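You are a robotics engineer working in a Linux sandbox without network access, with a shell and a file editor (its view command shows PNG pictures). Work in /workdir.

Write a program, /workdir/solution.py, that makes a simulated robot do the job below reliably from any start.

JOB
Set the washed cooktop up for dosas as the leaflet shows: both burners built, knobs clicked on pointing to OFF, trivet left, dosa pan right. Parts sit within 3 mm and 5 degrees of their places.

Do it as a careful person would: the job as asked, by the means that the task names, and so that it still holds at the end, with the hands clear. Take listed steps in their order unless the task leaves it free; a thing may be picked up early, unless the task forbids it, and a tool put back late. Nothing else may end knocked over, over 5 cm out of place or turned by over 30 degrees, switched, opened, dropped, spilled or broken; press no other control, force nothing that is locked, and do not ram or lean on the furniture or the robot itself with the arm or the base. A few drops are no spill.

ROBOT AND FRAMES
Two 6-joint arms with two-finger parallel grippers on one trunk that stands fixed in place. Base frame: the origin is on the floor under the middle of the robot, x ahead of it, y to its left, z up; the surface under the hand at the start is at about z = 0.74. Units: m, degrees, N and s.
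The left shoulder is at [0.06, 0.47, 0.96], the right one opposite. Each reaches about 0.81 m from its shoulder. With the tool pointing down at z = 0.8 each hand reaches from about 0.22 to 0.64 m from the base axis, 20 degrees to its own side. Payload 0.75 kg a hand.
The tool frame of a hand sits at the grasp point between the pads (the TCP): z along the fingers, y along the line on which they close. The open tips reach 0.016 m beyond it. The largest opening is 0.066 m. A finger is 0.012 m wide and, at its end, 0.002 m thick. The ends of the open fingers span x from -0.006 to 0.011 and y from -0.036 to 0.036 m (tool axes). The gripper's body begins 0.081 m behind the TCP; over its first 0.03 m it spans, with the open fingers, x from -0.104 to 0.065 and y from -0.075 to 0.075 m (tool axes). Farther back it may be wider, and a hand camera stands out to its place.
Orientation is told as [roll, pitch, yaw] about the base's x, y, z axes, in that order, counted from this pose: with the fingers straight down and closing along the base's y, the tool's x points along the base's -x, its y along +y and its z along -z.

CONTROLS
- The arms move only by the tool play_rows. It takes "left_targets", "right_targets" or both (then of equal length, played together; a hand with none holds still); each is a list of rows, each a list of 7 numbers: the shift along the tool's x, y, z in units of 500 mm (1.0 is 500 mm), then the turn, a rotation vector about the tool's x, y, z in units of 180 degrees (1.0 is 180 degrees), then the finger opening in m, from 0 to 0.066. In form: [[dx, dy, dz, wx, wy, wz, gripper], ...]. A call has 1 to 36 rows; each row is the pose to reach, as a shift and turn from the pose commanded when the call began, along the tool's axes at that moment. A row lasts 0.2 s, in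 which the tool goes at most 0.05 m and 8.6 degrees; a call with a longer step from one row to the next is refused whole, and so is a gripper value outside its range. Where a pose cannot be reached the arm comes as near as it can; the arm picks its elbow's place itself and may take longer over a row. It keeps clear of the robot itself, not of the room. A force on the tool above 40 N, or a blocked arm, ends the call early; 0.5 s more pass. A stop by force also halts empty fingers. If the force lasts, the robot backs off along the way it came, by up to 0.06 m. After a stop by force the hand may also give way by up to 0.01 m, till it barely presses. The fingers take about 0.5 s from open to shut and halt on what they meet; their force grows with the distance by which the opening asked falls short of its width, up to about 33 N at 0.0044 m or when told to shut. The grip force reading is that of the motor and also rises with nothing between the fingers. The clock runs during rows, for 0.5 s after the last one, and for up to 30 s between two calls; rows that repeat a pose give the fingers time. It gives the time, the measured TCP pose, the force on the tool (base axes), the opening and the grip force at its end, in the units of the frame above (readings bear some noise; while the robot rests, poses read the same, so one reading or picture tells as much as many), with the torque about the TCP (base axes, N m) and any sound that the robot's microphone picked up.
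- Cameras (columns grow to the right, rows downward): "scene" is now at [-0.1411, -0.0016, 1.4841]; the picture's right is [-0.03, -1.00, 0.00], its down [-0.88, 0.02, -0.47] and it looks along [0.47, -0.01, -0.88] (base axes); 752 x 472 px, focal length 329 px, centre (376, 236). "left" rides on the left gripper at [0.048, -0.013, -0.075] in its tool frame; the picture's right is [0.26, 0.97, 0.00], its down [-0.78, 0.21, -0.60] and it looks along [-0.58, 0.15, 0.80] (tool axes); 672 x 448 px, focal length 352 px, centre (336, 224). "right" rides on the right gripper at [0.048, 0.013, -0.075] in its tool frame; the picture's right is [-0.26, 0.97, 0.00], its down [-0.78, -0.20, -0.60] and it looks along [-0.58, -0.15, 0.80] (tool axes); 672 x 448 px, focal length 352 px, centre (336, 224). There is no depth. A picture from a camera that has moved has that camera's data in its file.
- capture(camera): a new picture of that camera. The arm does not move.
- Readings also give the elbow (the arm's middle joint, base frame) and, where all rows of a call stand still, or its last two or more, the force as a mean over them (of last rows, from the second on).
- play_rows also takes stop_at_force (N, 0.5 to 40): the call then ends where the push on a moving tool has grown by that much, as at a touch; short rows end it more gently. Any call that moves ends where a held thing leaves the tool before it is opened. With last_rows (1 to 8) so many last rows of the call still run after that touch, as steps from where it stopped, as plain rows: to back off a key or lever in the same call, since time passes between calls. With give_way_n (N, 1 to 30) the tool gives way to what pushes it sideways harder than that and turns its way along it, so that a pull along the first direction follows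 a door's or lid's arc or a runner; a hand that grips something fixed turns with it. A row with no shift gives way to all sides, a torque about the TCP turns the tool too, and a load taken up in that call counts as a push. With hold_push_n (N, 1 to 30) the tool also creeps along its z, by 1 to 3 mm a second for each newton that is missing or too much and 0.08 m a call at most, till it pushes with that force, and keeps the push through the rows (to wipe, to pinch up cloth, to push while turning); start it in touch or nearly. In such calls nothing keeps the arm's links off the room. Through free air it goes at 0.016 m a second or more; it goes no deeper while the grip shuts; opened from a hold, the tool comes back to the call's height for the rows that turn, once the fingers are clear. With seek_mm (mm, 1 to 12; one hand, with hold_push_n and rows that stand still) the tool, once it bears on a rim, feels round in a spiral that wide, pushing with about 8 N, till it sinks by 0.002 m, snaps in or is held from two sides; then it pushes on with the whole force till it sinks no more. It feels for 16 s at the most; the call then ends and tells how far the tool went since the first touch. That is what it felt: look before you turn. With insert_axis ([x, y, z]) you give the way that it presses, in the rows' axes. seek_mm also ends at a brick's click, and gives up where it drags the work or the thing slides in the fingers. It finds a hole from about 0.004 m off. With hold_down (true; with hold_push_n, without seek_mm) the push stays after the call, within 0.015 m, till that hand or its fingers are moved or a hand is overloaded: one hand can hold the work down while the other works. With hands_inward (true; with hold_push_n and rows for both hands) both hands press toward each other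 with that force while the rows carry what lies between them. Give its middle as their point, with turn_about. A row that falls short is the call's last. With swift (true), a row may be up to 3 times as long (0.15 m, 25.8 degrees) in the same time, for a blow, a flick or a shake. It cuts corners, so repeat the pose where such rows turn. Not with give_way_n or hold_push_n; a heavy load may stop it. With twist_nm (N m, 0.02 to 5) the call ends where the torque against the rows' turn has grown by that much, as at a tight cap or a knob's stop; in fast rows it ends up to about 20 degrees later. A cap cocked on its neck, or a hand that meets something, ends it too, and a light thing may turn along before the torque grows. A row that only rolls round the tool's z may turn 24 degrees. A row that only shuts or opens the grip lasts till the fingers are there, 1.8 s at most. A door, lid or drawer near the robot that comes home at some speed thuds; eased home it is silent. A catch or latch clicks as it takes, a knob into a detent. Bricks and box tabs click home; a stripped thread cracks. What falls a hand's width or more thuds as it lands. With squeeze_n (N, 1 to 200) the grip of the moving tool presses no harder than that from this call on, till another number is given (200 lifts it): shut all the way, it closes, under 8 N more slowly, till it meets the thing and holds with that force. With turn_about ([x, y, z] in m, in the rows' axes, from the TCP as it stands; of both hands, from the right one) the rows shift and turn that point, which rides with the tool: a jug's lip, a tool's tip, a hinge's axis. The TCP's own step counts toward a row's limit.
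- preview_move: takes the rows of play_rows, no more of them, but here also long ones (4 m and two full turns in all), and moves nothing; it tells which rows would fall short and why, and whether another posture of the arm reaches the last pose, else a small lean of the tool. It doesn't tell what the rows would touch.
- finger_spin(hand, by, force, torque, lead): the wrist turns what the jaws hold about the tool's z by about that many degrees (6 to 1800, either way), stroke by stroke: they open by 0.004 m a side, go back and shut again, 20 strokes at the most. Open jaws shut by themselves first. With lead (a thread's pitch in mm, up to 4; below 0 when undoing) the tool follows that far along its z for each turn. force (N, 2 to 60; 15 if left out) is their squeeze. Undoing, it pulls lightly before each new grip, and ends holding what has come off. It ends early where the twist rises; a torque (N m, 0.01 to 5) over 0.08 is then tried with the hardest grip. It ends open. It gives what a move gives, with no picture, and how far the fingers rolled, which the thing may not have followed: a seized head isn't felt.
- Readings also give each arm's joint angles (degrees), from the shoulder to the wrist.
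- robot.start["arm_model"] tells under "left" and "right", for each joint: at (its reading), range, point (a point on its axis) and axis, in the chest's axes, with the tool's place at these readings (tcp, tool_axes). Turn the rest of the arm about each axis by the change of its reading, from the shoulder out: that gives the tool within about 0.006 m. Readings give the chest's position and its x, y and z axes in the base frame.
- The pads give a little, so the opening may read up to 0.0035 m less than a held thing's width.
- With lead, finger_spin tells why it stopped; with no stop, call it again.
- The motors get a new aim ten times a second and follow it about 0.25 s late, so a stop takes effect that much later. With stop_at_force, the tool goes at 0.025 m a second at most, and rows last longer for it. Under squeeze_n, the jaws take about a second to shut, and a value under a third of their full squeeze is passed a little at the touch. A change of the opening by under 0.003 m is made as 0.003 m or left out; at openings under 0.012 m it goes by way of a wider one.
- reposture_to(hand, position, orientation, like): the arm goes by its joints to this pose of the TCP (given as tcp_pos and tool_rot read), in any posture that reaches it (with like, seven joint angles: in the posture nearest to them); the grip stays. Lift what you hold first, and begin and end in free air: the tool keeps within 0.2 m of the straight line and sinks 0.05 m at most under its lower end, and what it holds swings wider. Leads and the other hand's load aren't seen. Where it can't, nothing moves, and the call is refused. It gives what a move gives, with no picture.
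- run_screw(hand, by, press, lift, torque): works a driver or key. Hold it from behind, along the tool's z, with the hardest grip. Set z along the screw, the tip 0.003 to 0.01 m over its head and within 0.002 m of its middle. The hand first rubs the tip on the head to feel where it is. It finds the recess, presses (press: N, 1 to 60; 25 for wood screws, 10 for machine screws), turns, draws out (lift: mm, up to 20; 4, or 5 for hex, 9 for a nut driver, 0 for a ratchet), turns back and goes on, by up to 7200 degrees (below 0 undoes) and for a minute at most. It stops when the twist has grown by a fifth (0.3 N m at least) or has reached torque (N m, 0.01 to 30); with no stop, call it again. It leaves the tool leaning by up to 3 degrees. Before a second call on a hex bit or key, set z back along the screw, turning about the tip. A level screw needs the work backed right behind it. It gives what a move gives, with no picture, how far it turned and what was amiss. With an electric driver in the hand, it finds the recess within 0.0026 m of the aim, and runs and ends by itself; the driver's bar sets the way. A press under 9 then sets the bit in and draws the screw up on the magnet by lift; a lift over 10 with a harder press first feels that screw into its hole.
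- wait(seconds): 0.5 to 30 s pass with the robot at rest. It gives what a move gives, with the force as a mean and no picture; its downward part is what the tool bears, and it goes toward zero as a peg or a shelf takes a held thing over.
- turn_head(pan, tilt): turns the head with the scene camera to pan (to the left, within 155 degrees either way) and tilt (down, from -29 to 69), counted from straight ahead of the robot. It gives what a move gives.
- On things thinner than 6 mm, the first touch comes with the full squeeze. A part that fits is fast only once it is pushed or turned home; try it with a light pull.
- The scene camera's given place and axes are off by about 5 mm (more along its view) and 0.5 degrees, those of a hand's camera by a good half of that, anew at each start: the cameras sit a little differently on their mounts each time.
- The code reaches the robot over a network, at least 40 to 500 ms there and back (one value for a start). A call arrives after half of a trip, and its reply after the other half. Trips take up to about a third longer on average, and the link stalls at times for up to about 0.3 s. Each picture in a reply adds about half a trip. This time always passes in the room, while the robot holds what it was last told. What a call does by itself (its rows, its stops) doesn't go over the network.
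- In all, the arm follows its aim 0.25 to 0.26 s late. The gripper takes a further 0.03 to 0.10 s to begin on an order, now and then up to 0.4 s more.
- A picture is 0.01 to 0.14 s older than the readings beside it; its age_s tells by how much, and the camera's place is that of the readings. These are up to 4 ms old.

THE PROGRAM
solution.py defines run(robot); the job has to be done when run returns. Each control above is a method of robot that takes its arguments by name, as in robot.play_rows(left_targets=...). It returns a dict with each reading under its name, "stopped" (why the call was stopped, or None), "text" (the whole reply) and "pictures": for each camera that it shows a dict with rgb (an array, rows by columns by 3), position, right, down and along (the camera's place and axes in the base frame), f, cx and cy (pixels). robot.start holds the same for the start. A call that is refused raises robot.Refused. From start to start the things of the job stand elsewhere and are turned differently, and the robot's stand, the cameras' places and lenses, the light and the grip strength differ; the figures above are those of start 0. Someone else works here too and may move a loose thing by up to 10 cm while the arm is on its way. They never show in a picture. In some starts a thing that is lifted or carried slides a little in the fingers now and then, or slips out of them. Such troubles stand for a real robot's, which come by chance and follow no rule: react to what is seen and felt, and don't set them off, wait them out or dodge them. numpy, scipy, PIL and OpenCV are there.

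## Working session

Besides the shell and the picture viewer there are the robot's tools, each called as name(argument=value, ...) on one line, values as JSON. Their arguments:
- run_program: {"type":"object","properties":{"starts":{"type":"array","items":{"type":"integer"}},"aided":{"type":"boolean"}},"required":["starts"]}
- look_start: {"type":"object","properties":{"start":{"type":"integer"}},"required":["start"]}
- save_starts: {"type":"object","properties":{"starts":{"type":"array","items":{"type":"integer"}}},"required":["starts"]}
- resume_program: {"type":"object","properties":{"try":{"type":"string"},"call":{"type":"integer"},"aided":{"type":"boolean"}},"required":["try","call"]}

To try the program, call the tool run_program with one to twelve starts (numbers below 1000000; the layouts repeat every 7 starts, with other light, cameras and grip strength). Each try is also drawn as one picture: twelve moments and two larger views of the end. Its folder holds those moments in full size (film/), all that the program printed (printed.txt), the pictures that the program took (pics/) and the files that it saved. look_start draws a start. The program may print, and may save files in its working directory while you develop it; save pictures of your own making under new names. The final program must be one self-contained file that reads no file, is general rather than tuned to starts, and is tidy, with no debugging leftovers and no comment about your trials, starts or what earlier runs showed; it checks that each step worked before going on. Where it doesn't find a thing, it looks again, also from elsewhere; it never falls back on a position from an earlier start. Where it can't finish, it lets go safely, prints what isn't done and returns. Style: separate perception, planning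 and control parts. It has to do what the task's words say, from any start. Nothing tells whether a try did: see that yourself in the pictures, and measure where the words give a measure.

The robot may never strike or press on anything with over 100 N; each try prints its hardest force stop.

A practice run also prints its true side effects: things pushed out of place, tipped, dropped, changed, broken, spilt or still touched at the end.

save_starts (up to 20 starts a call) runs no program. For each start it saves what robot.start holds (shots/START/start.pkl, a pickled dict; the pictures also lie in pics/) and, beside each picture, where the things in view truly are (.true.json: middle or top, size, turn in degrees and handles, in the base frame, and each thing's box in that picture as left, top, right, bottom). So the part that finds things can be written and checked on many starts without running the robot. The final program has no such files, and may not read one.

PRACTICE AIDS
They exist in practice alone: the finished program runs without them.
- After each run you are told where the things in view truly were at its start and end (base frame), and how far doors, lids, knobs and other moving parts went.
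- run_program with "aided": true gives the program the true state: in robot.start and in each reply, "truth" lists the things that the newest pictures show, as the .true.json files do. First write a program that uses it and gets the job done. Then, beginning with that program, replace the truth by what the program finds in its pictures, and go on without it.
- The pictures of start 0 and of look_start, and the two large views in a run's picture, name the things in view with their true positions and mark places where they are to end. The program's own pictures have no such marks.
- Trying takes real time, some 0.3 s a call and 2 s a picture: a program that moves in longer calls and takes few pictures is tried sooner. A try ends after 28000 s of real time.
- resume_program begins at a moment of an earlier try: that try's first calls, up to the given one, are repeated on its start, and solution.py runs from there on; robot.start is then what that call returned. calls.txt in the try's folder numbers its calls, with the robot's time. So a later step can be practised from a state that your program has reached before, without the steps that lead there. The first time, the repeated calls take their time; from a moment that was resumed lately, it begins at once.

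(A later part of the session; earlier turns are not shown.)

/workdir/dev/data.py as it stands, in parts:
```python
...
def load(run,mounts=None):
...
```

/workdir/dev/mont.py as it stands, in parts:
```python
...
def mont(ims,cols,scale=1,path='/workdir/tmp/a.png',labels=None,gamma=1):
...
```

```bash
cd /workdir; cat dev/lib.py; cat dev/viz.py; cat dev/data.py; cat dev/mont.py; cat solution.py
```

```text
import numpy as np, pickle, cv2
from scipy.spatial.transform import Rotation as R
R0=np.diag([-1,1,-1.])
def rot(rpy): return R.from_euler('xyz',rpy,degrees=True).as_matrix()@R0
def rpy(M): return R.from_matrix(M@R0).as_euler('xyz',degrees=True)
def rv(v): return R.from_rotvec(v).as_matrix()
def rlog(M): return R.from_matrix(M).as_rotvec()
def Rz(d): return rv([0,0,np.radians(d)])
def Ry(d): return rv([0,np.radians(d),0])
def Rx(d): return rv([np.radians(d),0,0])
SH={'left':np.array([0.06,0.47,0.96]),'right':np.array([0.06,-0.47,0.96])}
def wrist_dist(hand,p,M): return np.linalg.norm(np.asarray(p)-0.2*M[:,2]-SH[hand])
def camR(p): return np.array([p['right'],p['down'],p['along']]).T
def ray(p,uv):
    return camR(p)@np.array([(uv[0]-p['cx'])/p['f'],(uv[1]-p['cy'])/p['f'],1])
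def onplane(p,uv,z):
    d=ray(p,uv); o=np.array(p['position']); return o+d*(z-o[2])/d[2]
def proj(p,X):
    q=(np.asarray(X)-p['position'])@camR(p); return np.stack([p['cx']+p['f']*q[...,0]/q[...,2],p['cy']+p['f']*q[...,1]/q[...,2]],-1)
class Dev:
    def __init__(s,robot):
        s.r=robot; s.log=[('start',{},robot.start)]; s.last=robot.start
        s.cmd={h:(np.array(robot.start[h+'_tcp_pos']),rot(robot.start[h+'_tool_rot'])) for h in SH}
        s.gap={h:0.066 for h in SH}
    def call(s,name,**k):
        r=getattr(s.r,name)(**k); s.log.append((name,k,r))
        if 'time_s' in r: s.last=r
        return r
    def pose(s,h): return np.array(s.last[h+'_tcp_pos']),rot(s.last[h+'_tool_rot'])
    def show(s,h,tag=''):
        r=s.last; p,M=s.cmd[h]
        print(f"[{len(s.log)-1}] {tag} t={r['time_s']} {h} pos={r[h+'_tcp_pos']} rot={r[h+'_tool_rot']} err={np.round((s.pose(h)[0]-p)*1000,1)} F={r[h+'_contact_force']} gap={r[h+'_finger_gap']} gf={r[h+'_gripper_force']} stop={r['stopped']}")
    def repost(s,h,p,M,**k):
        r=s.call('reposture_to',hand=h,position=list(map(float,p)),orientation=list(map(float,rpy(M))),**k); s.cmd[h]=(np.array(p,float),M); return r
    def move(s,h,p=None,M=None,gap=None,step=0.04,astep=8,hold=0,**k):
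        p0,M0=s.cmd[h]; p=p0 if p is None else np.array(p,float); M=M0 if M is None else M
        if gap is not None: s.gap[h]=gap
        d=M0.T@(p-p0); w=rlog(M0.T@M)
        n=max(1,int(np.ceil(max(np.linalg.norm(d)/step,np.degrees(np.linalg.norm(w))/astep))))
        rows=[[*(d*i/n/0.5),*(w*i/n/np.pi),s.gap[h]] for i in range(1,n+1)]
        rows+= [rows[-1]]*hold
        r=s.call('play_rows',**{h+'_targets':[[float(x) for x in q] for q in rows]},**k)
        s.cmd[h]=(p,M)
        return r
    def cap(s,c): return s.call('capture',camera=c)['pictures'][c]
    def save(s): pickle.dump(s.log,open('log.pkl','wb'))
def look_pose(h,cam_pos,target,up=(0,0,1),dev=None):
    "tool pose that puts the hand camera at cam_pos looking at target"
    sg=1 if h=='left' else -1
    C=np.array([[0.256*sg,0.967,0],[-0.776,0.206*sg,-0.596],[-0.576,0.153*sg,0.803]]).T
    U,_,V=np.linalg.svd(C); C=U@V
    c=np.array([0.0485,-0.0128*sg,-0.0745])
    a=np.asarray(target,float)-cam_pos; a/=np.linalg.norm(a)
    dn=np.asarray(up,float); dn=dn-a*(dn@a); dn/=np.linalg.norm(dn)
    Rc=np.array([np.cross(dn,a),dn,a]).T
    M=Rc@C.T
    return np.asarray(cam_pos)-M@c,M
L1=np.hypot(0.3,0.06); A1=np.degrees(np.arctan2(0.06,0.3)); L2=0.3; L3=0.1997
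TC=np.array([[0,0,-1],[0,1,0],[1,0,0.]]).T
def fk(h,j):
    s=-1 if h=='left' else 1
    B=Rz(s*j[0]); e=SH[h]+B@Ry(j[1]+A1)@[0,0,L1]; F=B@Ry(j[1]+j[3]-90); w=e+F@[L2,0,0]
    T=F@Rx(s*j[4])@Ry(j[5])@Rx(s*j[6]); return w+T@[L3,0,0],T@TC
def ik(h,p,M,flip=False):
    s=-1 if h=='left' else 1
    w=np.asarray(p)-L3*M[:,2]-SH[h]; d=np.linalg.norm(w)
    if d>L1+L2-1e-4: return None
    az=np.degrees(np.arctan2(w[1],w[0])); el=np.degrees(np.arctan2(w[2],np.hypot(w[0],w[1])))
    a=np.degrees(np.arccos((L1*L1+d*d-L2*L2)/(2*L1*d))); b=np.degrees(np.arccos((L2*L2+d*d-L1*L1)/(2*L2*d)))
    j2=90-(el+a)-A1; fp=b-el; j4=fp+90-j2
    W=(Rz(az)@Ry(fp)).T@M@TC.T
    r5,p6,r7=R.from_matrix(W).as_euler('XYX',degrees=True)
    if flip: r5,p6,r7=(r5+360)%360-180,-p6,(r7+360)%360-180
    return np.array([s*az,j2,0,j4,s*r5,p6,s*r7])
def tool(az,tilt,spin=0):
    "fingers leaning outward by tilt toward azimuth az, then rolled by spin (seen from above, ccw)"
    return Rz(az)@Ry(-tilt)@Rz(spin)@R0
def azim(h,p): return np.degrees(np.arctan2(p[1]-SH[h][1],p[0]-SH[h][0]))
def view_pose(h,target,az,elev,dist):
    "camera at dist from target, looking along azimuth az and down by elev; camera on the near/below side"
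    a=Rz(az)@Ry(elev)@[1,0,0]
    return look_pose(h,np.asarray(target)-dist*a,target,up=Rz(az)@Ry(elev)@[0,0,1])
def lowest(p,M):
    pts=np.array([[x,y,z] for x in(-0.11,0.07) for y in(-0.075,0.075) for z in(-0.081,-0.12)]+[[0,y,0.016] for y in(-.036,.036)]+[[0.06,0,-0.06]])
    return (p+pts@M.T)[:,2].min()
def replay(L):
    "commanded poses along a log (no stops)"
    cmd={h:(np.array(L[0][2][h+'_tcp_pos']),rot(L[0][2][h+'_tool_rot'])) for h in SH}; out=[]
    for n,k,r in L:
        if n=='reposture_to': cmd[k['hand']]=(np.array(k['position']),rot(k['orientation']))
        if n=='play_rows':
            for h in SH:
                if h+'_targets' in k:
                    q=np.array(k[h+'_targets'][-1]); p,M=cmd[h]; cmd[h]=(p+M@q[:3]*0.5,M@rv(q[3:6]*np.pi))
        out.append(dict(cmd))
    return out
from p1_edges import *
from mont import mont
def overlay(pic,items,scale=2,crop=None,gamma=0.7,showmask=True):
    "items: (shape,pose,mask)"
    a=np.uint8(255*(pic.rgb/255.)**gamma); a=cv2.resize(a,None,fx=scale,fy=scale,interpolation=cv2.INTER_CUBIC); allp=[]
    for shape,P,mask in items:
        m=pic.blocked if mask is None else mask
        if showmask:
            for c in cv2.findContours(m,cv2.RETR_LIST,cv2.CHAIN_APPROX_NONE)[0]: cv2.polylines(a,[np.int32((c+.5)*scale)],True,(0,120,255),1)
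        t=Trace(pic,shape.outline(inverse(P)[:3,3]),P,mask)
        if len(t.pixels)==0: continue
        off,cl=nearest_edges(pic,t,1.5); allp.append(t.pixels)
        for p,o,c in zip(t.pixels,off,cl):
            q=(p+.5)*scale-.5; cv2.circle(a,(int(round(q[0]*8)),int(round(q[1]*8))),6,(0,255,0) if abs(o)<1 and c>.3 else (255,0,0),-1,shift=3)
    if crop and allp:
        p=np.vstack(allp); c=(p.min(0)+p.max(0))/2; x0=int(np.clip(c[0]-crop[0]/2,0,pic.width-crop[0])*scale); y0=int(np.clip(c[1]-crop[1]/2,0,pic.height-crop[1])*scale)
        a=a[y0:y0+int(crop[1]*scale),x0:x0+int(crop[0]*scale)]
    return a
def bundle(obs,make,par,free,iters=6,reach=(4,3,2.5,2,1.5,1.5),verbose=True):
    "obs: dicts pic,pose,expected,cov,mask,(arg). make(par,obs)->shape with a point count independent of par. Refines par and poses."
    par=dict(par)
    for it,rc in enumerate(reach):
        Hs=np.eye(len(free))*1e4; gs=np.zeros(len(free)); sup=[]
        for o in obs:
            sh=make(par,o); f=refine(o['pic'],sh,o['pose'],o['expected'],o['cov'],o.get('mask'),[rc,rc]); o['pose']=f.pose; o['fit']=f; sup.append(f.support)
            eye=inverse(f.pose)[:3,3]; t=Trace(o['pic'],sh.outline(eye),f.pose,o.get('mask'))
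            if len(t.pixels)<8: continue
            off,cl=nearest_edges(o['pic'],t,rc); w=t.weight*cl/(1+(off/(0.5*rc))**2)**2/0.75**2; J=[]
            from scipy.spatial import cKDTree
            for k in free:
                q=dict(par); q[k]+=1e-4; t2=make(q,o).outline(eye); d,i=cKDTree(t2.points).query(t.outline.points)
                p2=o['pic'].project(apply(f.pose,t2.points[i])); J.append(np.where(d<3e-3,((p2-t.pixels)*t.normal).sum(1)/1e-4,0))
            J=np.array(J).T; A=t.across; S=np.linalg.inv(o['cov']); Hp=(A.T*w)@A+S; B=(J.T*w)@A; gp=(A.T*w)@off-S@difference(o['expected'],f.pose)
            Hs+=(J.T*w)@J-B@np.linalg.solve(Hp,B.T); gs+=(J.T*w)@off-B@np.linalg.solve(Hp,gp)
        d=np.linalg.solve(Hs,gs); sd=np.sqrt(np.diag(np.linalg.inv(Hs)))
        for k,x in zip(free,d): par[k]+=np.clip(x,-.002,.002)
        if verbose and it==len(reach)-1: print('sup %.2f'%np.mean(sup),' '.join(f'{k}={par[k]*1000:.2f}({s*1000:.2f})' for k,s in zip(free,sd)))
    return par
import pickle, json
from p2_gripper import *
from viz import *
np.set_printoptions(suppress=True,linewidth=200,precision=2)
U6=np.r_[[MM]*3,[DEG]*3]
def given_mount(st,h):
    return inverse(read_pose(st,h))@Picture(st['pictures'][h]).camera
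def read_pose(r,h): return pose(r[h+'_tcp_pos'],Rotation.from_euler('xyz',r[h+'_tool_rot'],degrees=True).as_matrix()@FINGERS_DOWN)
def calib(pic,h,g):
    m=nominal_mount(SIDES[h]); cov=carry_spread(MOUNT_SPREAD,m)
    f=locate(pic,Fingers(g),inverse(m),cov,count=6)
    for _ in range(2): f=refine(pic,Fingers(g),f.pose,inverse(m),cov,None,(8,5,3,2,1.5,1.5))
    return inverse(f.pose),f
def load(run,mounts=None):
    "list of dicts for each hand picture of a Dev log"
    L=pickle.load(open(f'/workdir/runs/{run}/log.pkl','rb')); st=L[0][2]; last=st; out=[]
    gm={h:given_mount(st,h) for h in SIDES}
    if mounts is None:
        mounts={}
        for h in SIDES:
            mounts[h],f=calib(Picture(st['pictures'][h]),h,0.066); print(run,h,'%.2f'%f.support,difference(nominal_mount(SIDES[h]),mounts[h])/U6)
    for i,(n,k,r) in enumerate(L):
        if 'time_s' in r: last=r
        if n=='capture' and k['camera']!='scene':
            h=k['camera']; pic=Picture(r['pictures'][h]); g=last[h+'_finger_gap']
            pic.blocked=widened(Fingers(g).cover(pic,inverse(mounts[h])),4)
            out.append(dict(i=i,h=h,pic=pic,g=g,read=pic.camera@inverse(gm[h]),mount=mounts[h],r=last,run=run))
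    return out
def arm_cov(o,obj,mm=5,deg=3):
    "expected pose in camera and covariance for an object pose in the base frame"
    return inverse(o['read']@o['mount'])@obj, carry_spread(spread(mm,deg),inverse(obj)@o['read'])
import cv2,numpy as np
def mont(ims,cols,scale=1,path='/workdir/tmp/a.png',labels=None,gamma=1):
    out=[]
    for i,a in enumerate(ims):
        a=cv2.resize(np.ascontiguousarray(a),None,fx=scale,fy=scale,interpolation=cv2.INTER_CUBIC if scale>=1 else cv2.INTER_AREA)
        if a.ndim==2: a=np.dstack([a]*3)
        if gamma!=1: a=np.uint8(255*(a/255.)**gamma)
        a=np.ascontiguousarray(a)
        if labels is not None: cv2.putText(a,str(labels[i]),(4,16),0,0.55,(255,0,255),2)
        out.append(a)
    H=max(a.shape[0] for a in out);W=max(a.shape[1] for a in out)
    out=[np.pad(a,((0,H-a.shape[0]),(0,W-a.shape[1]),(0,0))) for a in out]
    while len(out)%cols: out.append(np.zeros_like(out[0]))
    cv2.imwrite(path,np.vstack([np.hstack(out[i:i+cols]) for i in range(0,len(out),cols)])[:,:,::-1])
import sys; sys.path.insert(0,'/workdir/dev')
from lib import *
def run(robot):
    d=Dev(robot)
    for h,s in (('left',1),('right',-1)): d.repost(h,[0.35,0.40*s,1.05],rot([0,0,0]))
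    d.call('turn_head',pan=0,tilt=55); d.cap('scene')
    for h,s in (('left',1),('right',-1)):
        d.repost(h,[0.35,0.70*s,1.15],tool(30*s,50,0)) if h=='left' else d.repost(h,[0.6,-0.5,1.15],tool(0,60,0))
        for g in (0.066,0.055,0.04,0.025,0.012,0.0,0.066):
            d.move(h,gap=g,hold=2); d.cap(h); d.show(h)
        yb=-0.055+0.14*s
        az=azim(h,(0.6,yb))
        def go(p,M,rp=False):
            j=ik(h,p,M)
            if j is None or lowest(np.array(p),M)<0.84: print('skip',p); return
            if rp: d.repost(h,p,M,like=list(map(float,j)))
            d.move(h,p,M,hold=1); d.show(h); d.cap(h)
        base=np.array([0.47,yb+0.03*s,0.93]); M=tool(az,5,-15*s)
        go(base,M,True)
        u=Rz(az)@[1,0,0]; v=Rz(az)@[0,1,0]; w=np.array([0,0,1.])
        for e in (v,-v,u,-u,w,-w):
            go(base+0.02*e,M); go(base,M)
        for k in range(1,5): go(base+v*0.002*k,M)
        for k in range(3,-2,-1): go(base+v*0.002*k,M)
        for sp in (30,75,30,-15,-60,-100): go(base,tool(az,5,sp*s))
        go(base-0.05*u,tool(az,-15,0),True)
        go([0.42,yb,0.87],tool(az,0,30*s))
        go([0.42,yb,0.90],tool(az,0,30*s))
        go([0.55,yb+0.03*s,0.95],tool(az,25,0))
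        go([0.55,yb+0.03*s,0.90],tool(az,25,0))
        go([0.58,yb+0.02*s,0.95],tool(az,30,80*s))
        go([0.60,yb,0.95],tool(az,35,160*s))
        go([0.60,yb,0.90],tool(az,35,160*s))
        go([0.50,-0.055,0.95],tool(azim(h,(0.5,-0.055)),30,160*s))
        go([0.45,-0.055,0.95],tool(azim(h,(0.45,-0.055)),25,0),True)
        d.repost(h,[0.35,0.40*s,1.05],rot([0,0,0]))
    d.save()
```

View /workdir/start0/pics/000_scene.png

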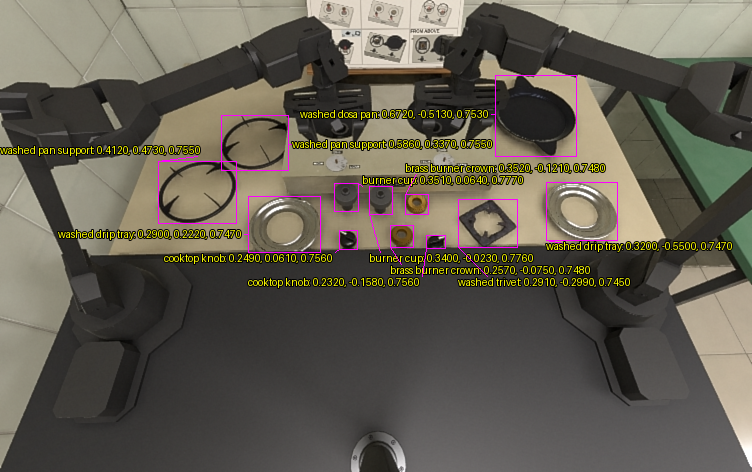

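```bash
cd /workdir; cat tmp/cook1.py; cat tmp/err2.py; ls shots/0 shots/0/pics; python3 -c "
import json
d=json.load(open('shots/0/pics/000_scene.true.json'))
print(json.dumps(d)[:3000])"
```

```text
import sys; sys.path.insert(0,'dev')
from data import *
class Ck:
    def __init__(s,p,full=True): s.p=p; s.full=full
    def outline(s,eye):
        p=s.p; o=[]
        for y in (-.14,.14):
            dx=p['dx']
            o+=[circle(p['rw'],0,1,centre=(0,y),step=.002),circle(p['rd'],p['hd'],-1,centre=(dx,y),weight=.5),
              rectangle(dx+p['ox']-p['lh'],dx+p['ox']+p['lh'],y-p['lw'],y+p['lw'],p['lz'],1),
              rectangle(dx+p['hx']-p['lh'],dx+p['hx']+p['lh'],y+p['hy']-p['lw'],y+p['hy']+p['lw'],p['lz'],1),
              rectangle(dx+p['lx']-p['lh'],dx+p['lx']+p['lh'],y+p['ly']-p['lw'],y+p['ly']+p['lw'],p['lz'],1)]
            if s.full:
                k=Outline.join([circle(p['so'],p['sz'],-1,centre=(0,y)),circle(p['si'],p['sz'],1,centre=(0,y))])
                t=-k.points[:,2]/(eye[2]-k.points[:,2]); c=k.points+(eye-k.points)*t[:,None]
                o.append(k[np.hypot(c[:,0],c[:,1]-y)<p['rw']-.003])
                o+=flanks((p['pr'],.003),(p['pr'],.011),eye,-1,YELLOW,centre=(dx,y))
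        if s.full: o.append(rectangle(p['xf'],p['xb'],-p['yw'],p['yw'],0,0,weight=.3,step=.003))
        return Outline.join(o)
par=dict(rw=.08,dx=-.172,rd=.028,hd=.002,ox=.039,lh=.006,lw=.015,lz=0.0003,hx=0,hy=.048,lx=-.0125,ly=-.048,so=.019,si=.0145,sz=-.035,xf=-.212,xb=.13,yw=.28,pr=.003)
if __name__=='__main__':
    for run in ('007_start0','007_start8'):
        L=pickle.load(open(f'runs/{run}/log.pkl','rb')); pic=Picture(L[4][2]['pictures']['scene'])
        W=flat_pose(.61,-.05,.81); e=inverse(pic.camera)@W; c=spread((25,25,8),(.5,.5,2))
        for rw in (.075,.078,.08,.082,.085):
            par['rw']=rw; f=locate(pic,Ck(par,False),e,c); X=pic.camera@f.pose; print(rw,'%.2f'%f.support,X[:3,3]*1000,yaw_of(X))
    O=[o for o in load('006_start0') if o['i'] in (57,61,65,90,94)]
    for rw in (.075,.078,.08,.082,.085):
      par['rw']=rw
      for o in O:
        e,c=arm_cov(o,flat_pose(.61,-.055,.81),8,3); f=locate(o['pic'],Ck(par,False),e,c); print('%.2f'%f.support,end=' '); o['pose']=f.pose
      print(rw)
import sys; sys.path.insert(0,'dev')
from data import *
import lib
from scipy.optimize import least_squares
par,O=pickle.load(open('tmp/cook3.pkl','rb'))
def feats(h,j):
    # horizontal levers
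    s=-1 if h=='left' else 1
    a2=np.radians(j[1]+lib.A1); fp=np.radians(j[1]+j[3]-90)
    B=lib.Rz(s*j[0]); F=B@lib.Ry(j[1]+j[3]-90); T=F@lib.Rx(s*j[4])@lib.Ry(j[5]); tz=T[:,0]; u=B[:,0]
    ax6=T[:,1]; g6=np.cross(tz,[0,0,-1])@ax6; g5=np.cross(tz,[0,0,-1])@F[:,0]*s
    return np.sin(a2),np.cos(fp),tz@u,g5,g6
for run in ('007_start0','007_start8'):
    G=[o for o in O if o['run']==run and o['fit'].support>.7]
    for o in G:
        j=np.array(o['r'][o['h']+'_joint angles']); 
        js=[lib.ik(o['h'],o['read'][:3,3],o['read'][:3,:3],fl) for fl in (0,1)]; o['j']=min(js,key=lambda q:np.abs(q-j).sum())
    def res(x,mode):
        W=flat_pose(*x[:4]); r=[]
        for o in G:
            h=o['h']; y=x[4:22] if h=='left' else x[22:40]; j=o['j'].copy(); f=feats(h,j)
            j[[0,1,3,4,5,6]]+=y[:6]
            if mode>0: j[1]+=y[6]*(.306*f[0]*1.0+.3*f[1]*.6+.2*f[2]*.25)/.4; j[3]+=y[7]*(.3*f[1]*.6+.2*f[2]*.25)/.2; j[5]+=y[8]*f[4]; j[4]+=y[9]*f[3]
            p,M=lib.fk(h,j); T=pose(p,M)@nudge(y[12:18]*U6)
            d=difference(inverse(T@o['mount'])@W,o['pose']); 
            C=o['fit'].covariance+carry_spread(spread(.2,.05),inverse(W)@T); r.append(np.linalg.solve(np.linalg.cholesky(C),d))
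            o['d']=difference(T,W@inverse(o['pose'])@inverse(o['mount']))/U6
        pri=np.tile(np.r_[[2]*6,[1.5]*6,[1,1,1,.3,.3,.3]],2)
        return np.r_[np.concatenate(r),x[4:]/pri]
    for mode in (0,1):
        s=least_squares(res,np.r_[.6015,-.05,.81,0,np.zeros(36)],args=(mode,),loss='soft_l1',x_scale=np.r_[[.001]*3,[.1]*37]); res(s.x,mode)
        print(run,mode,len(G),'cost %.0f'%s.cost,s.x[:3]*1000,s.x[3],'rms',np.sqrt(np.mean([o['d']**2 for o in G],0))); print(s.x[4:22]); print(s.x[22:])
shots/0:
pics
start.pkl

shots/0/pics:
000_left.json
000_left.png
000_left.true.json
000_right.json
000_right.png
000_right.true.json
000_scene.json
000_scene.png
000_scene.true.json
{"time_s": 0.0, "things": [{"name": "burner cup", "centre": [0.351, 0.064, 0.777], "size": [0.058, 0.058, 0.073], "yaw": -77.0, "tilt": 0, "foot_top_z": [0.74, 0.813], "box": [334, 183, 358, 211]}, {"name": "washed drip tray", "centre": [0.29, 0.222, 0.747], "size": [0.179, 0.179, 0.014], "yaw": -92.0, "tilt": 0, "foot_top_z": [0.74, 0.754], "box": [248, 196, 320, 252]}, {"name": "brass burner crown", "centre": [0.352, -0.121, 0.748], "size": [0.058, 0.058, 0.016], "yaw": -120.0, "tilt": 0, "foot_top_z": [0.74, 0.756], "box": [405, 194, 428, 214]}, {"name": "washed pan support", "centre": [0.586, 0.337, 0.755], "size": [0.205, 0.205, 0.031], "yaw": -59.0, "tilt": 0, "foot_top_z": [0.74, 0.771], "box": [221, 115, 288, 170]}, {"name": "burner cup", "centre": [0.34, -0.023, 0.776], "size": [0.058, 0.058, 0.073], "yaw": -108.0, "tilt": 0, "foot_top_z": [0.74, 0.813], "box": [369, 186, 392, 214]}, {"name": "washed drip tray", "centre": [0.32, -0.55, 0.747], "size": [0.179, 0.179, 0.014], "yaw": -99.0, "tilt": 0, "foot_top_z": [0.74, 0.754], "box": [546, 182, 617, 240]}, {"name": "brass burner crown",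 "centre": [0.257, -0.075, 0.748], "size": [0.058, 0.058, 0.016], "yaw": -92.0, "tilt": 0, "foot_top_z": [0.74, 0.756], "box": [390, 225, 413, 247]}, {"name": "washed pan support", "centre": [0.412, 0.473, 0.755], "size": [0.205, 0.205, 0.031], "yaw": -39.0, "tilt": 0, "foot_top_z": [0.74, 0.771], "box": [158, 161, 236, 223]}, {"name": "washed trivet", "centre": [0.291, -0.299, 0.745], "size": [0.115, 0.104, 0.009], "yaw": -61.0, "tilt": 0, "foot_top_z": [0.74, 0.749], "box": [458, 199, 517, 247]}, {"name": "washed dosa pan", "centre": [0.672, -0.513, 0.753], "size": [0.351, 0.251, 0.026], "yaw": 2.0, "tilt": 0, "foot_top_z": [0.74, 0.766], "box": [495, 75, 576, 156]}, {"name": "cooktop knob", "centre": [0.249, 0.061, 0.756], "size": [0.045, 0.045, 0.032], "yaw": -30.0, "tilt": 0, "foot_top_z": [0.74, 0.772], "box": [339, 230, 357, 249]}, {"name": "cooktop knob", "centre": [0.232, -0.158, 0.756], "size": [0.045, 0.045, 0.032], "yaw": -165.0, "tilt": 0, "foot_top_z": [0.74, 0.772], "box": [426, 235, 445, 248]}]}
```

```bash
cd /workdir; cat > tmp/v1.py <<'E'
import sys; sys.path.insert(0,'dev')
from data import *
O={o['i']:o for o in load('006_start0')}
print(list(O))
ids=[5,9,82,13,17,21,25,86,94]
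mont([O[i]['pic'].rgb[::-1,::-1] for i in ids],3,0.8,labels=ids,gamma=.75)
E
python3 tmp/v1.py
```

```text
006_start0 left 0.95 [ 1.53 -0.85 -1.79  0.04  0.13  0.11]
006_start0 right 0.92 [ 0.76  1.32 -1.67 -0.14 -0.1  -0.11]
[5, 9, 13, 17, 21, 25, 29, 33, 37, 41, 45, 49, 53, 57, 61, 65, 70, 74, 78, 82, 86, 90, 94]
```

View /workdir/tmp/a.png

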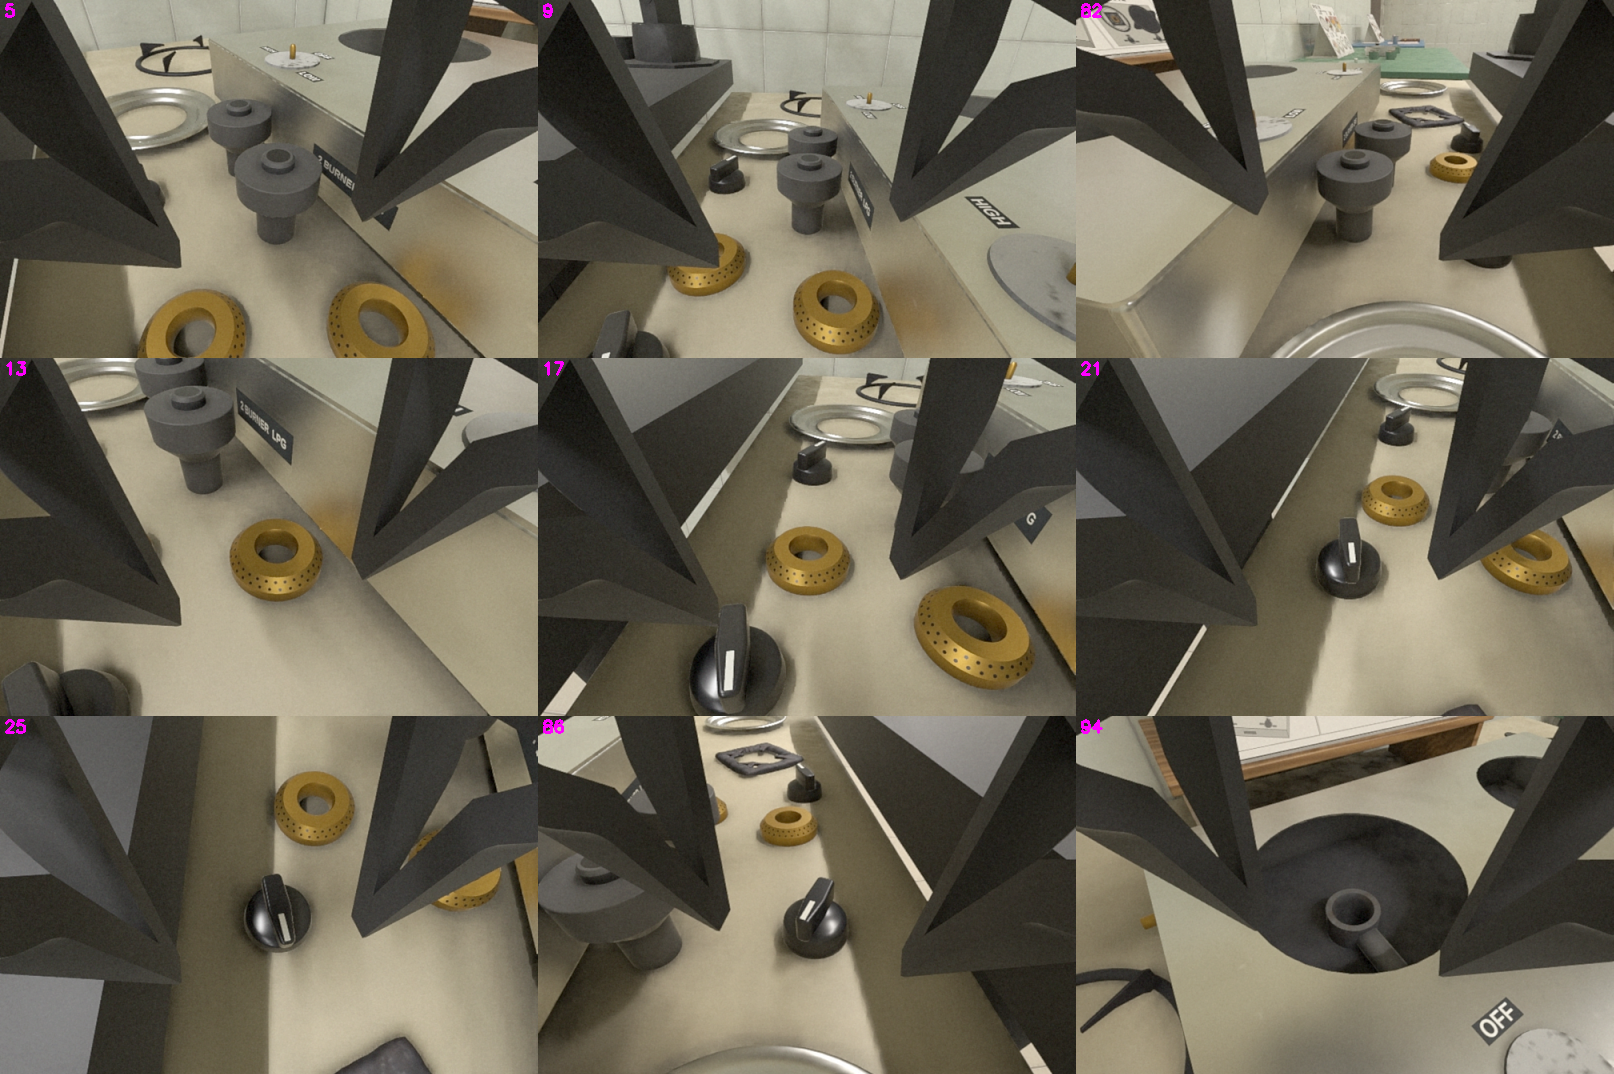

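```bash
cd /workdir; sed -i 's/^ids=.*/ids=[29,33,37,41,45,49,53,70,74,78,61,90]/' tmp/v1.py; python3 tmp/v1.py >/dev/null
```

```text
(no output)
```

View /workdir/tmp/a.png

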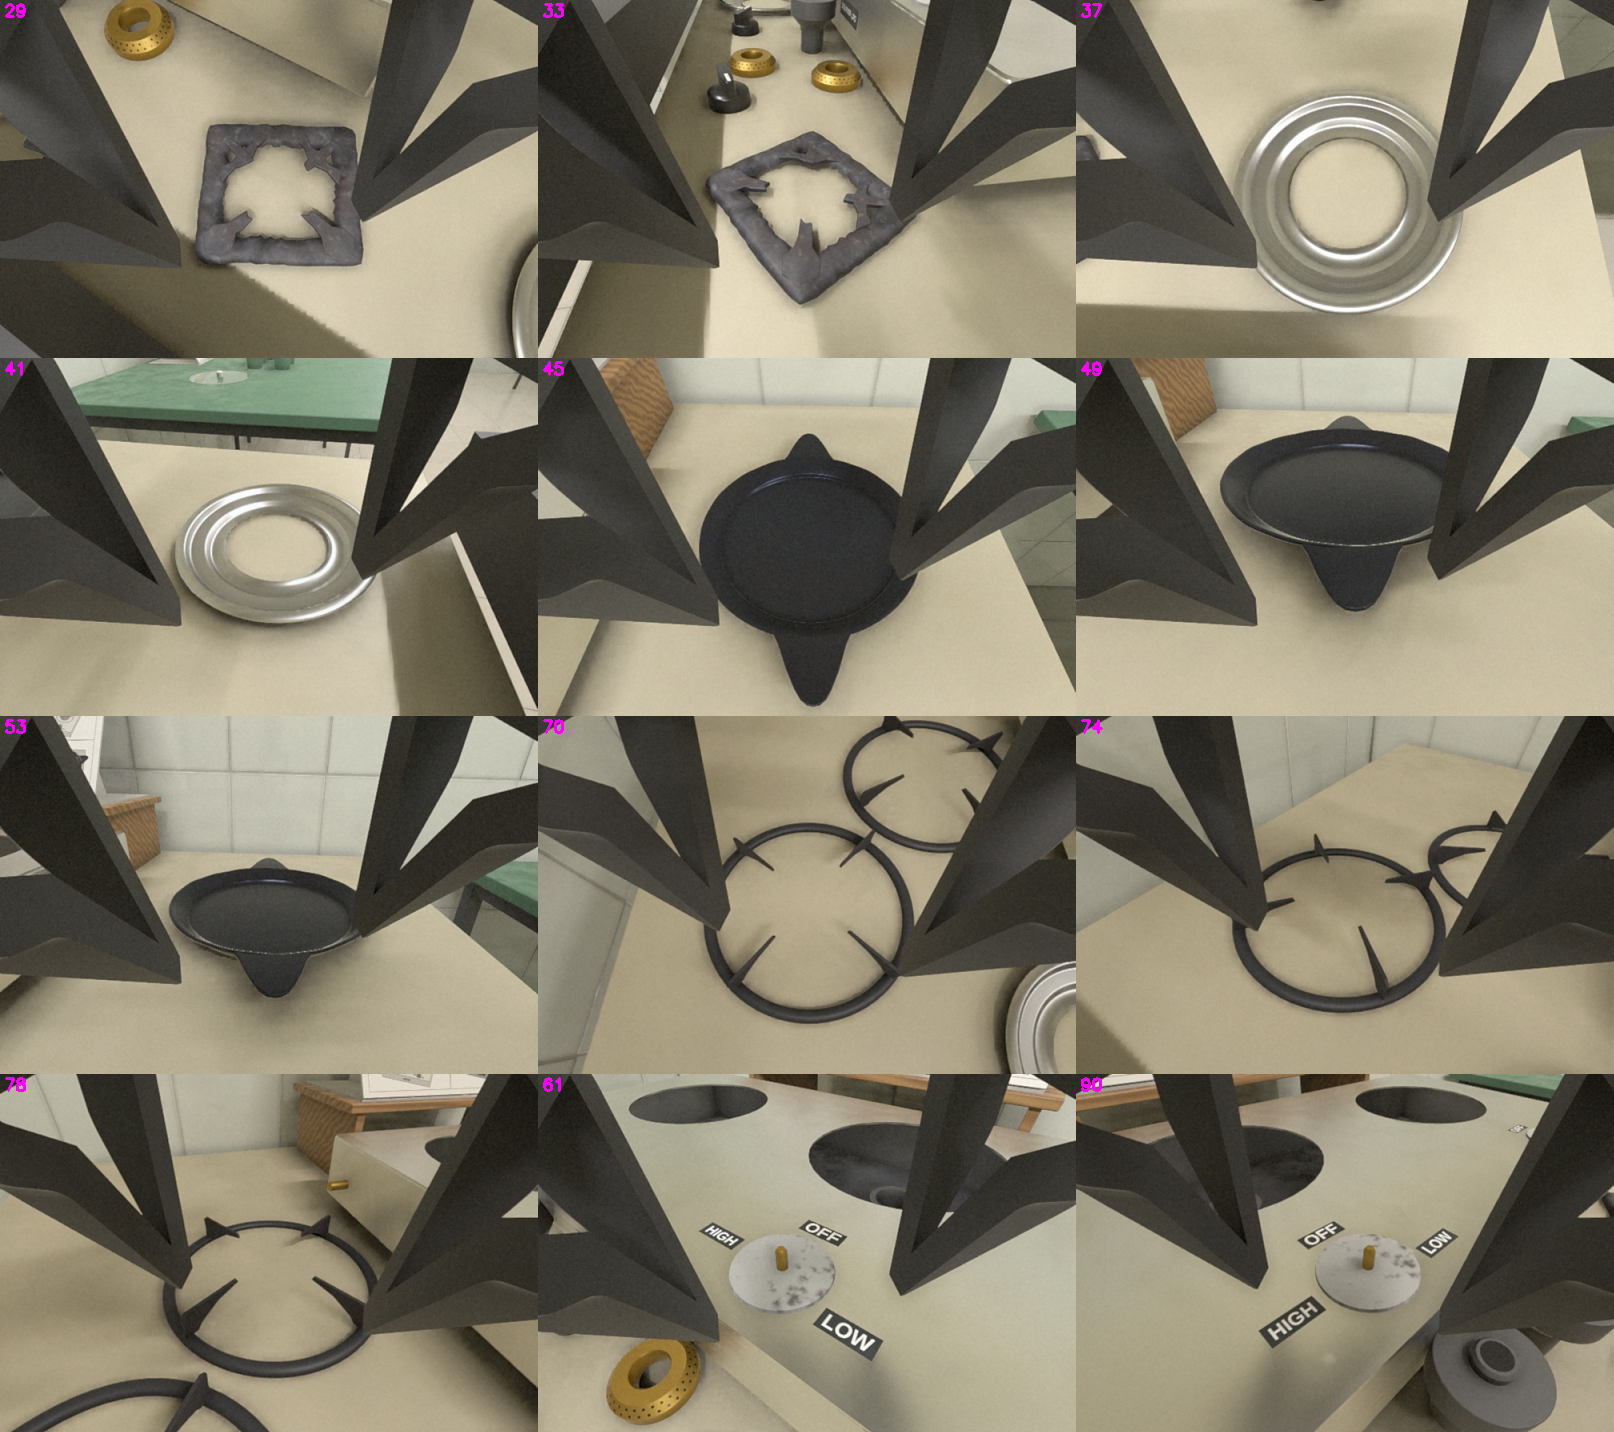

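```bash
cd /workdir; cat tmp/rect.py; ls runs/005_start0 runs/005_start0/pics runs/004_start0/pics runs/003_start0/pics runs/002_start6/pics; cat runs/005_start0/calls.txt | cut -c1-260 | head -40
```

```text
import cv2,glob,numpy as np
from scipy.ndimage import map_coordinates as mc
f=sorted(glob.glob('runs/005_start0/pics/*right.png'))
def c2i(p,o=(0,0)): return np.array([(p[0]-o[0]+.5)/2.5-.5+200,(p[1]-o[1]+.5)/2.5-.5+90])
def line(g,a,b):
    d=(b-a)/np.linalg.norm(b-a); n=np.array([-d[1],d[0]]); P=[]
    for t in np.linspace(0,1,40):
        s=np.linspace(-2,2,41); q=a+(b-a)*t+s[:,None]*n
        v=mc(g,[q[:,1],q[:,0]],order=3); P.append(q[np.argmin(v)])
    vx,vy,x,y=cv2.fitLine(np.float32(P),cv2.DIST_HUBER,0.3,.01,.01).ravel()
    return np.cross([x,y,1],[x+vx,y+vy,1])
im=cv2.imread(f[1]); g=im.mean(2)
L=[line(g,c2i(a),c2i(b)) for a,b in [((145,561),(598,442)),((602,433),(548,251)),((508,139),(88,279)),((76,345),(137,556))]]
C=[np.cross(L[i-1],L[i]) for i in range(4)]; C=np.array([c[:2]/c[2] for c in C]); print(C)
K=np.array([[352.5,0,335.5],[0,352.5,223.5],[0,0,1]])
H=cv2.getPerspectiveTransform(np.float32([[0,1],[1,1],[1,0],[0,0]]),np.float32(C))
A=np.linalg.inv(K)@H; a=np.linalg.norm(A[:,1])/np.linalg.norm(A[:,0]); print('aspect',a, A[:,0]@A[:,1]/np.linalg.norm(A[:,0])/np.linalg.norm(A[:,1]))
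W=1400;Hh=W*a
H2=cv2.getPerspectiveTransform(np.float32(C),np.float32([[100,100+Hh],[100+W,100+Hh],[100+W,100],[100,100]]))
out=cv2.warpPerspective(im,H2,(1650,1050),flags=cv2.INTER_CUBIC)
out=np.uint8(255*(out/255.)**0.6)
cv2.imwrite('tmp/a.png',out)
runs/002_start6/pics:
000_left.json
000_left.png
000_right.json
000_right.png
000_scene.json
000_scene.png

runs/003_start0/pics:
000_left.json
000_left.png
000_right.json
000_right.png
000_scene.json
000_scene.png

runs/004_start0/pics:
000_left.json
000_left.png
000_right.json
000_right.png
000_scene.json
000_scene.png
004_right.json
004_right.png

runs/005_start0:
calls.txt
film
film.png
log.pkl
pics
printed.txt
solution.py

runs/005_start0/pics:
000_left.json
000_left.png
000_right.json
000_right.png
000_scene.json
000_scene.png
006_right.json
006_right.png
008_right.json
008_right.png
011_right.json
011_right.png
013_right.json
013_right.png
015_right.json
015_right.png
1 1.6 s reposture_to
2 3.0 s turn_head
3 5.7 s reposture_to
4 7.7 s reposture_to
5 7.8 s capture
6 9.2 s reposture_to
7 9.3 s capture
8 10.8 s reposture_to
9 10.9 s capture
10 12.2 s reposture_to
11 12.3 s capture
12 13.6 s reposture_to
13 13.7 s capture
```

```bash
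cd /workdir; python3 tmp/rect.py; cp tmp/a.png tmp/leaflet.png; python3 - <<'E'
import sys; sys.path.insert(0,'dev')
import cv2,glob
from mont import mont
f=sorted(glob.glob('runs/005_start0/pics/0[01][1-9]_right.png'))
mont([cv2.imread(x)[::-1,::-1,::-1] for x in f[:4]],2,1.2,path='tmp/b.png')
E
cat runs/005_start0/solution.py
```

```text
[[255.40667147 315.28801348]
 [441.19313721 265.29206646]
 [404.6670757  144.90847935]
 [220.9390637  206.04183032]]
aspect 0.6108687750809421 0.0005320926110313521
import sys; sys.path.insert(0,'/workdir/dev')
from lib import *
def run(robot):
    d=Dev(robot)
    d.repost('left',[0.35,0.40,1.05],rot([0,0,0]))
    d.call('turn_head',pan=0,tilt=45)
    h='right'
    d.repost(h,[0.55,-0.25,1.05],Rz(25)@Ry(-70)@R0@Rz(80))
    for c,t,up in [((0.62,-0.22,1.02),(0.82,-0.17,0.90),(0,0.4,-1)),((0.67,-0.21,1.0),(0.82,-0.17,0.91),(0,0.4,-1)),((0.69,-0.20,0.99),(0.82,-0.17,0.92),(0,0.4,-1)),((0.66,-0.12,1.01),(0.82,-0.05,0.91),(0,0.4,-1)),((0.64,-0.08,1.03),(0.83,0.05,0.95),(0,0.4,-1))]:
        p,M=look_pose(h,np.array(c),t,up); print(p,rpy(M),wrist_dist(h,p,M))
        try:
            r=d.repost(h,p,M); d.show(h); d.cap(h); print(r['right_joint angles'])
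        except robot.Refused as e: print(e)
    d.save()
```

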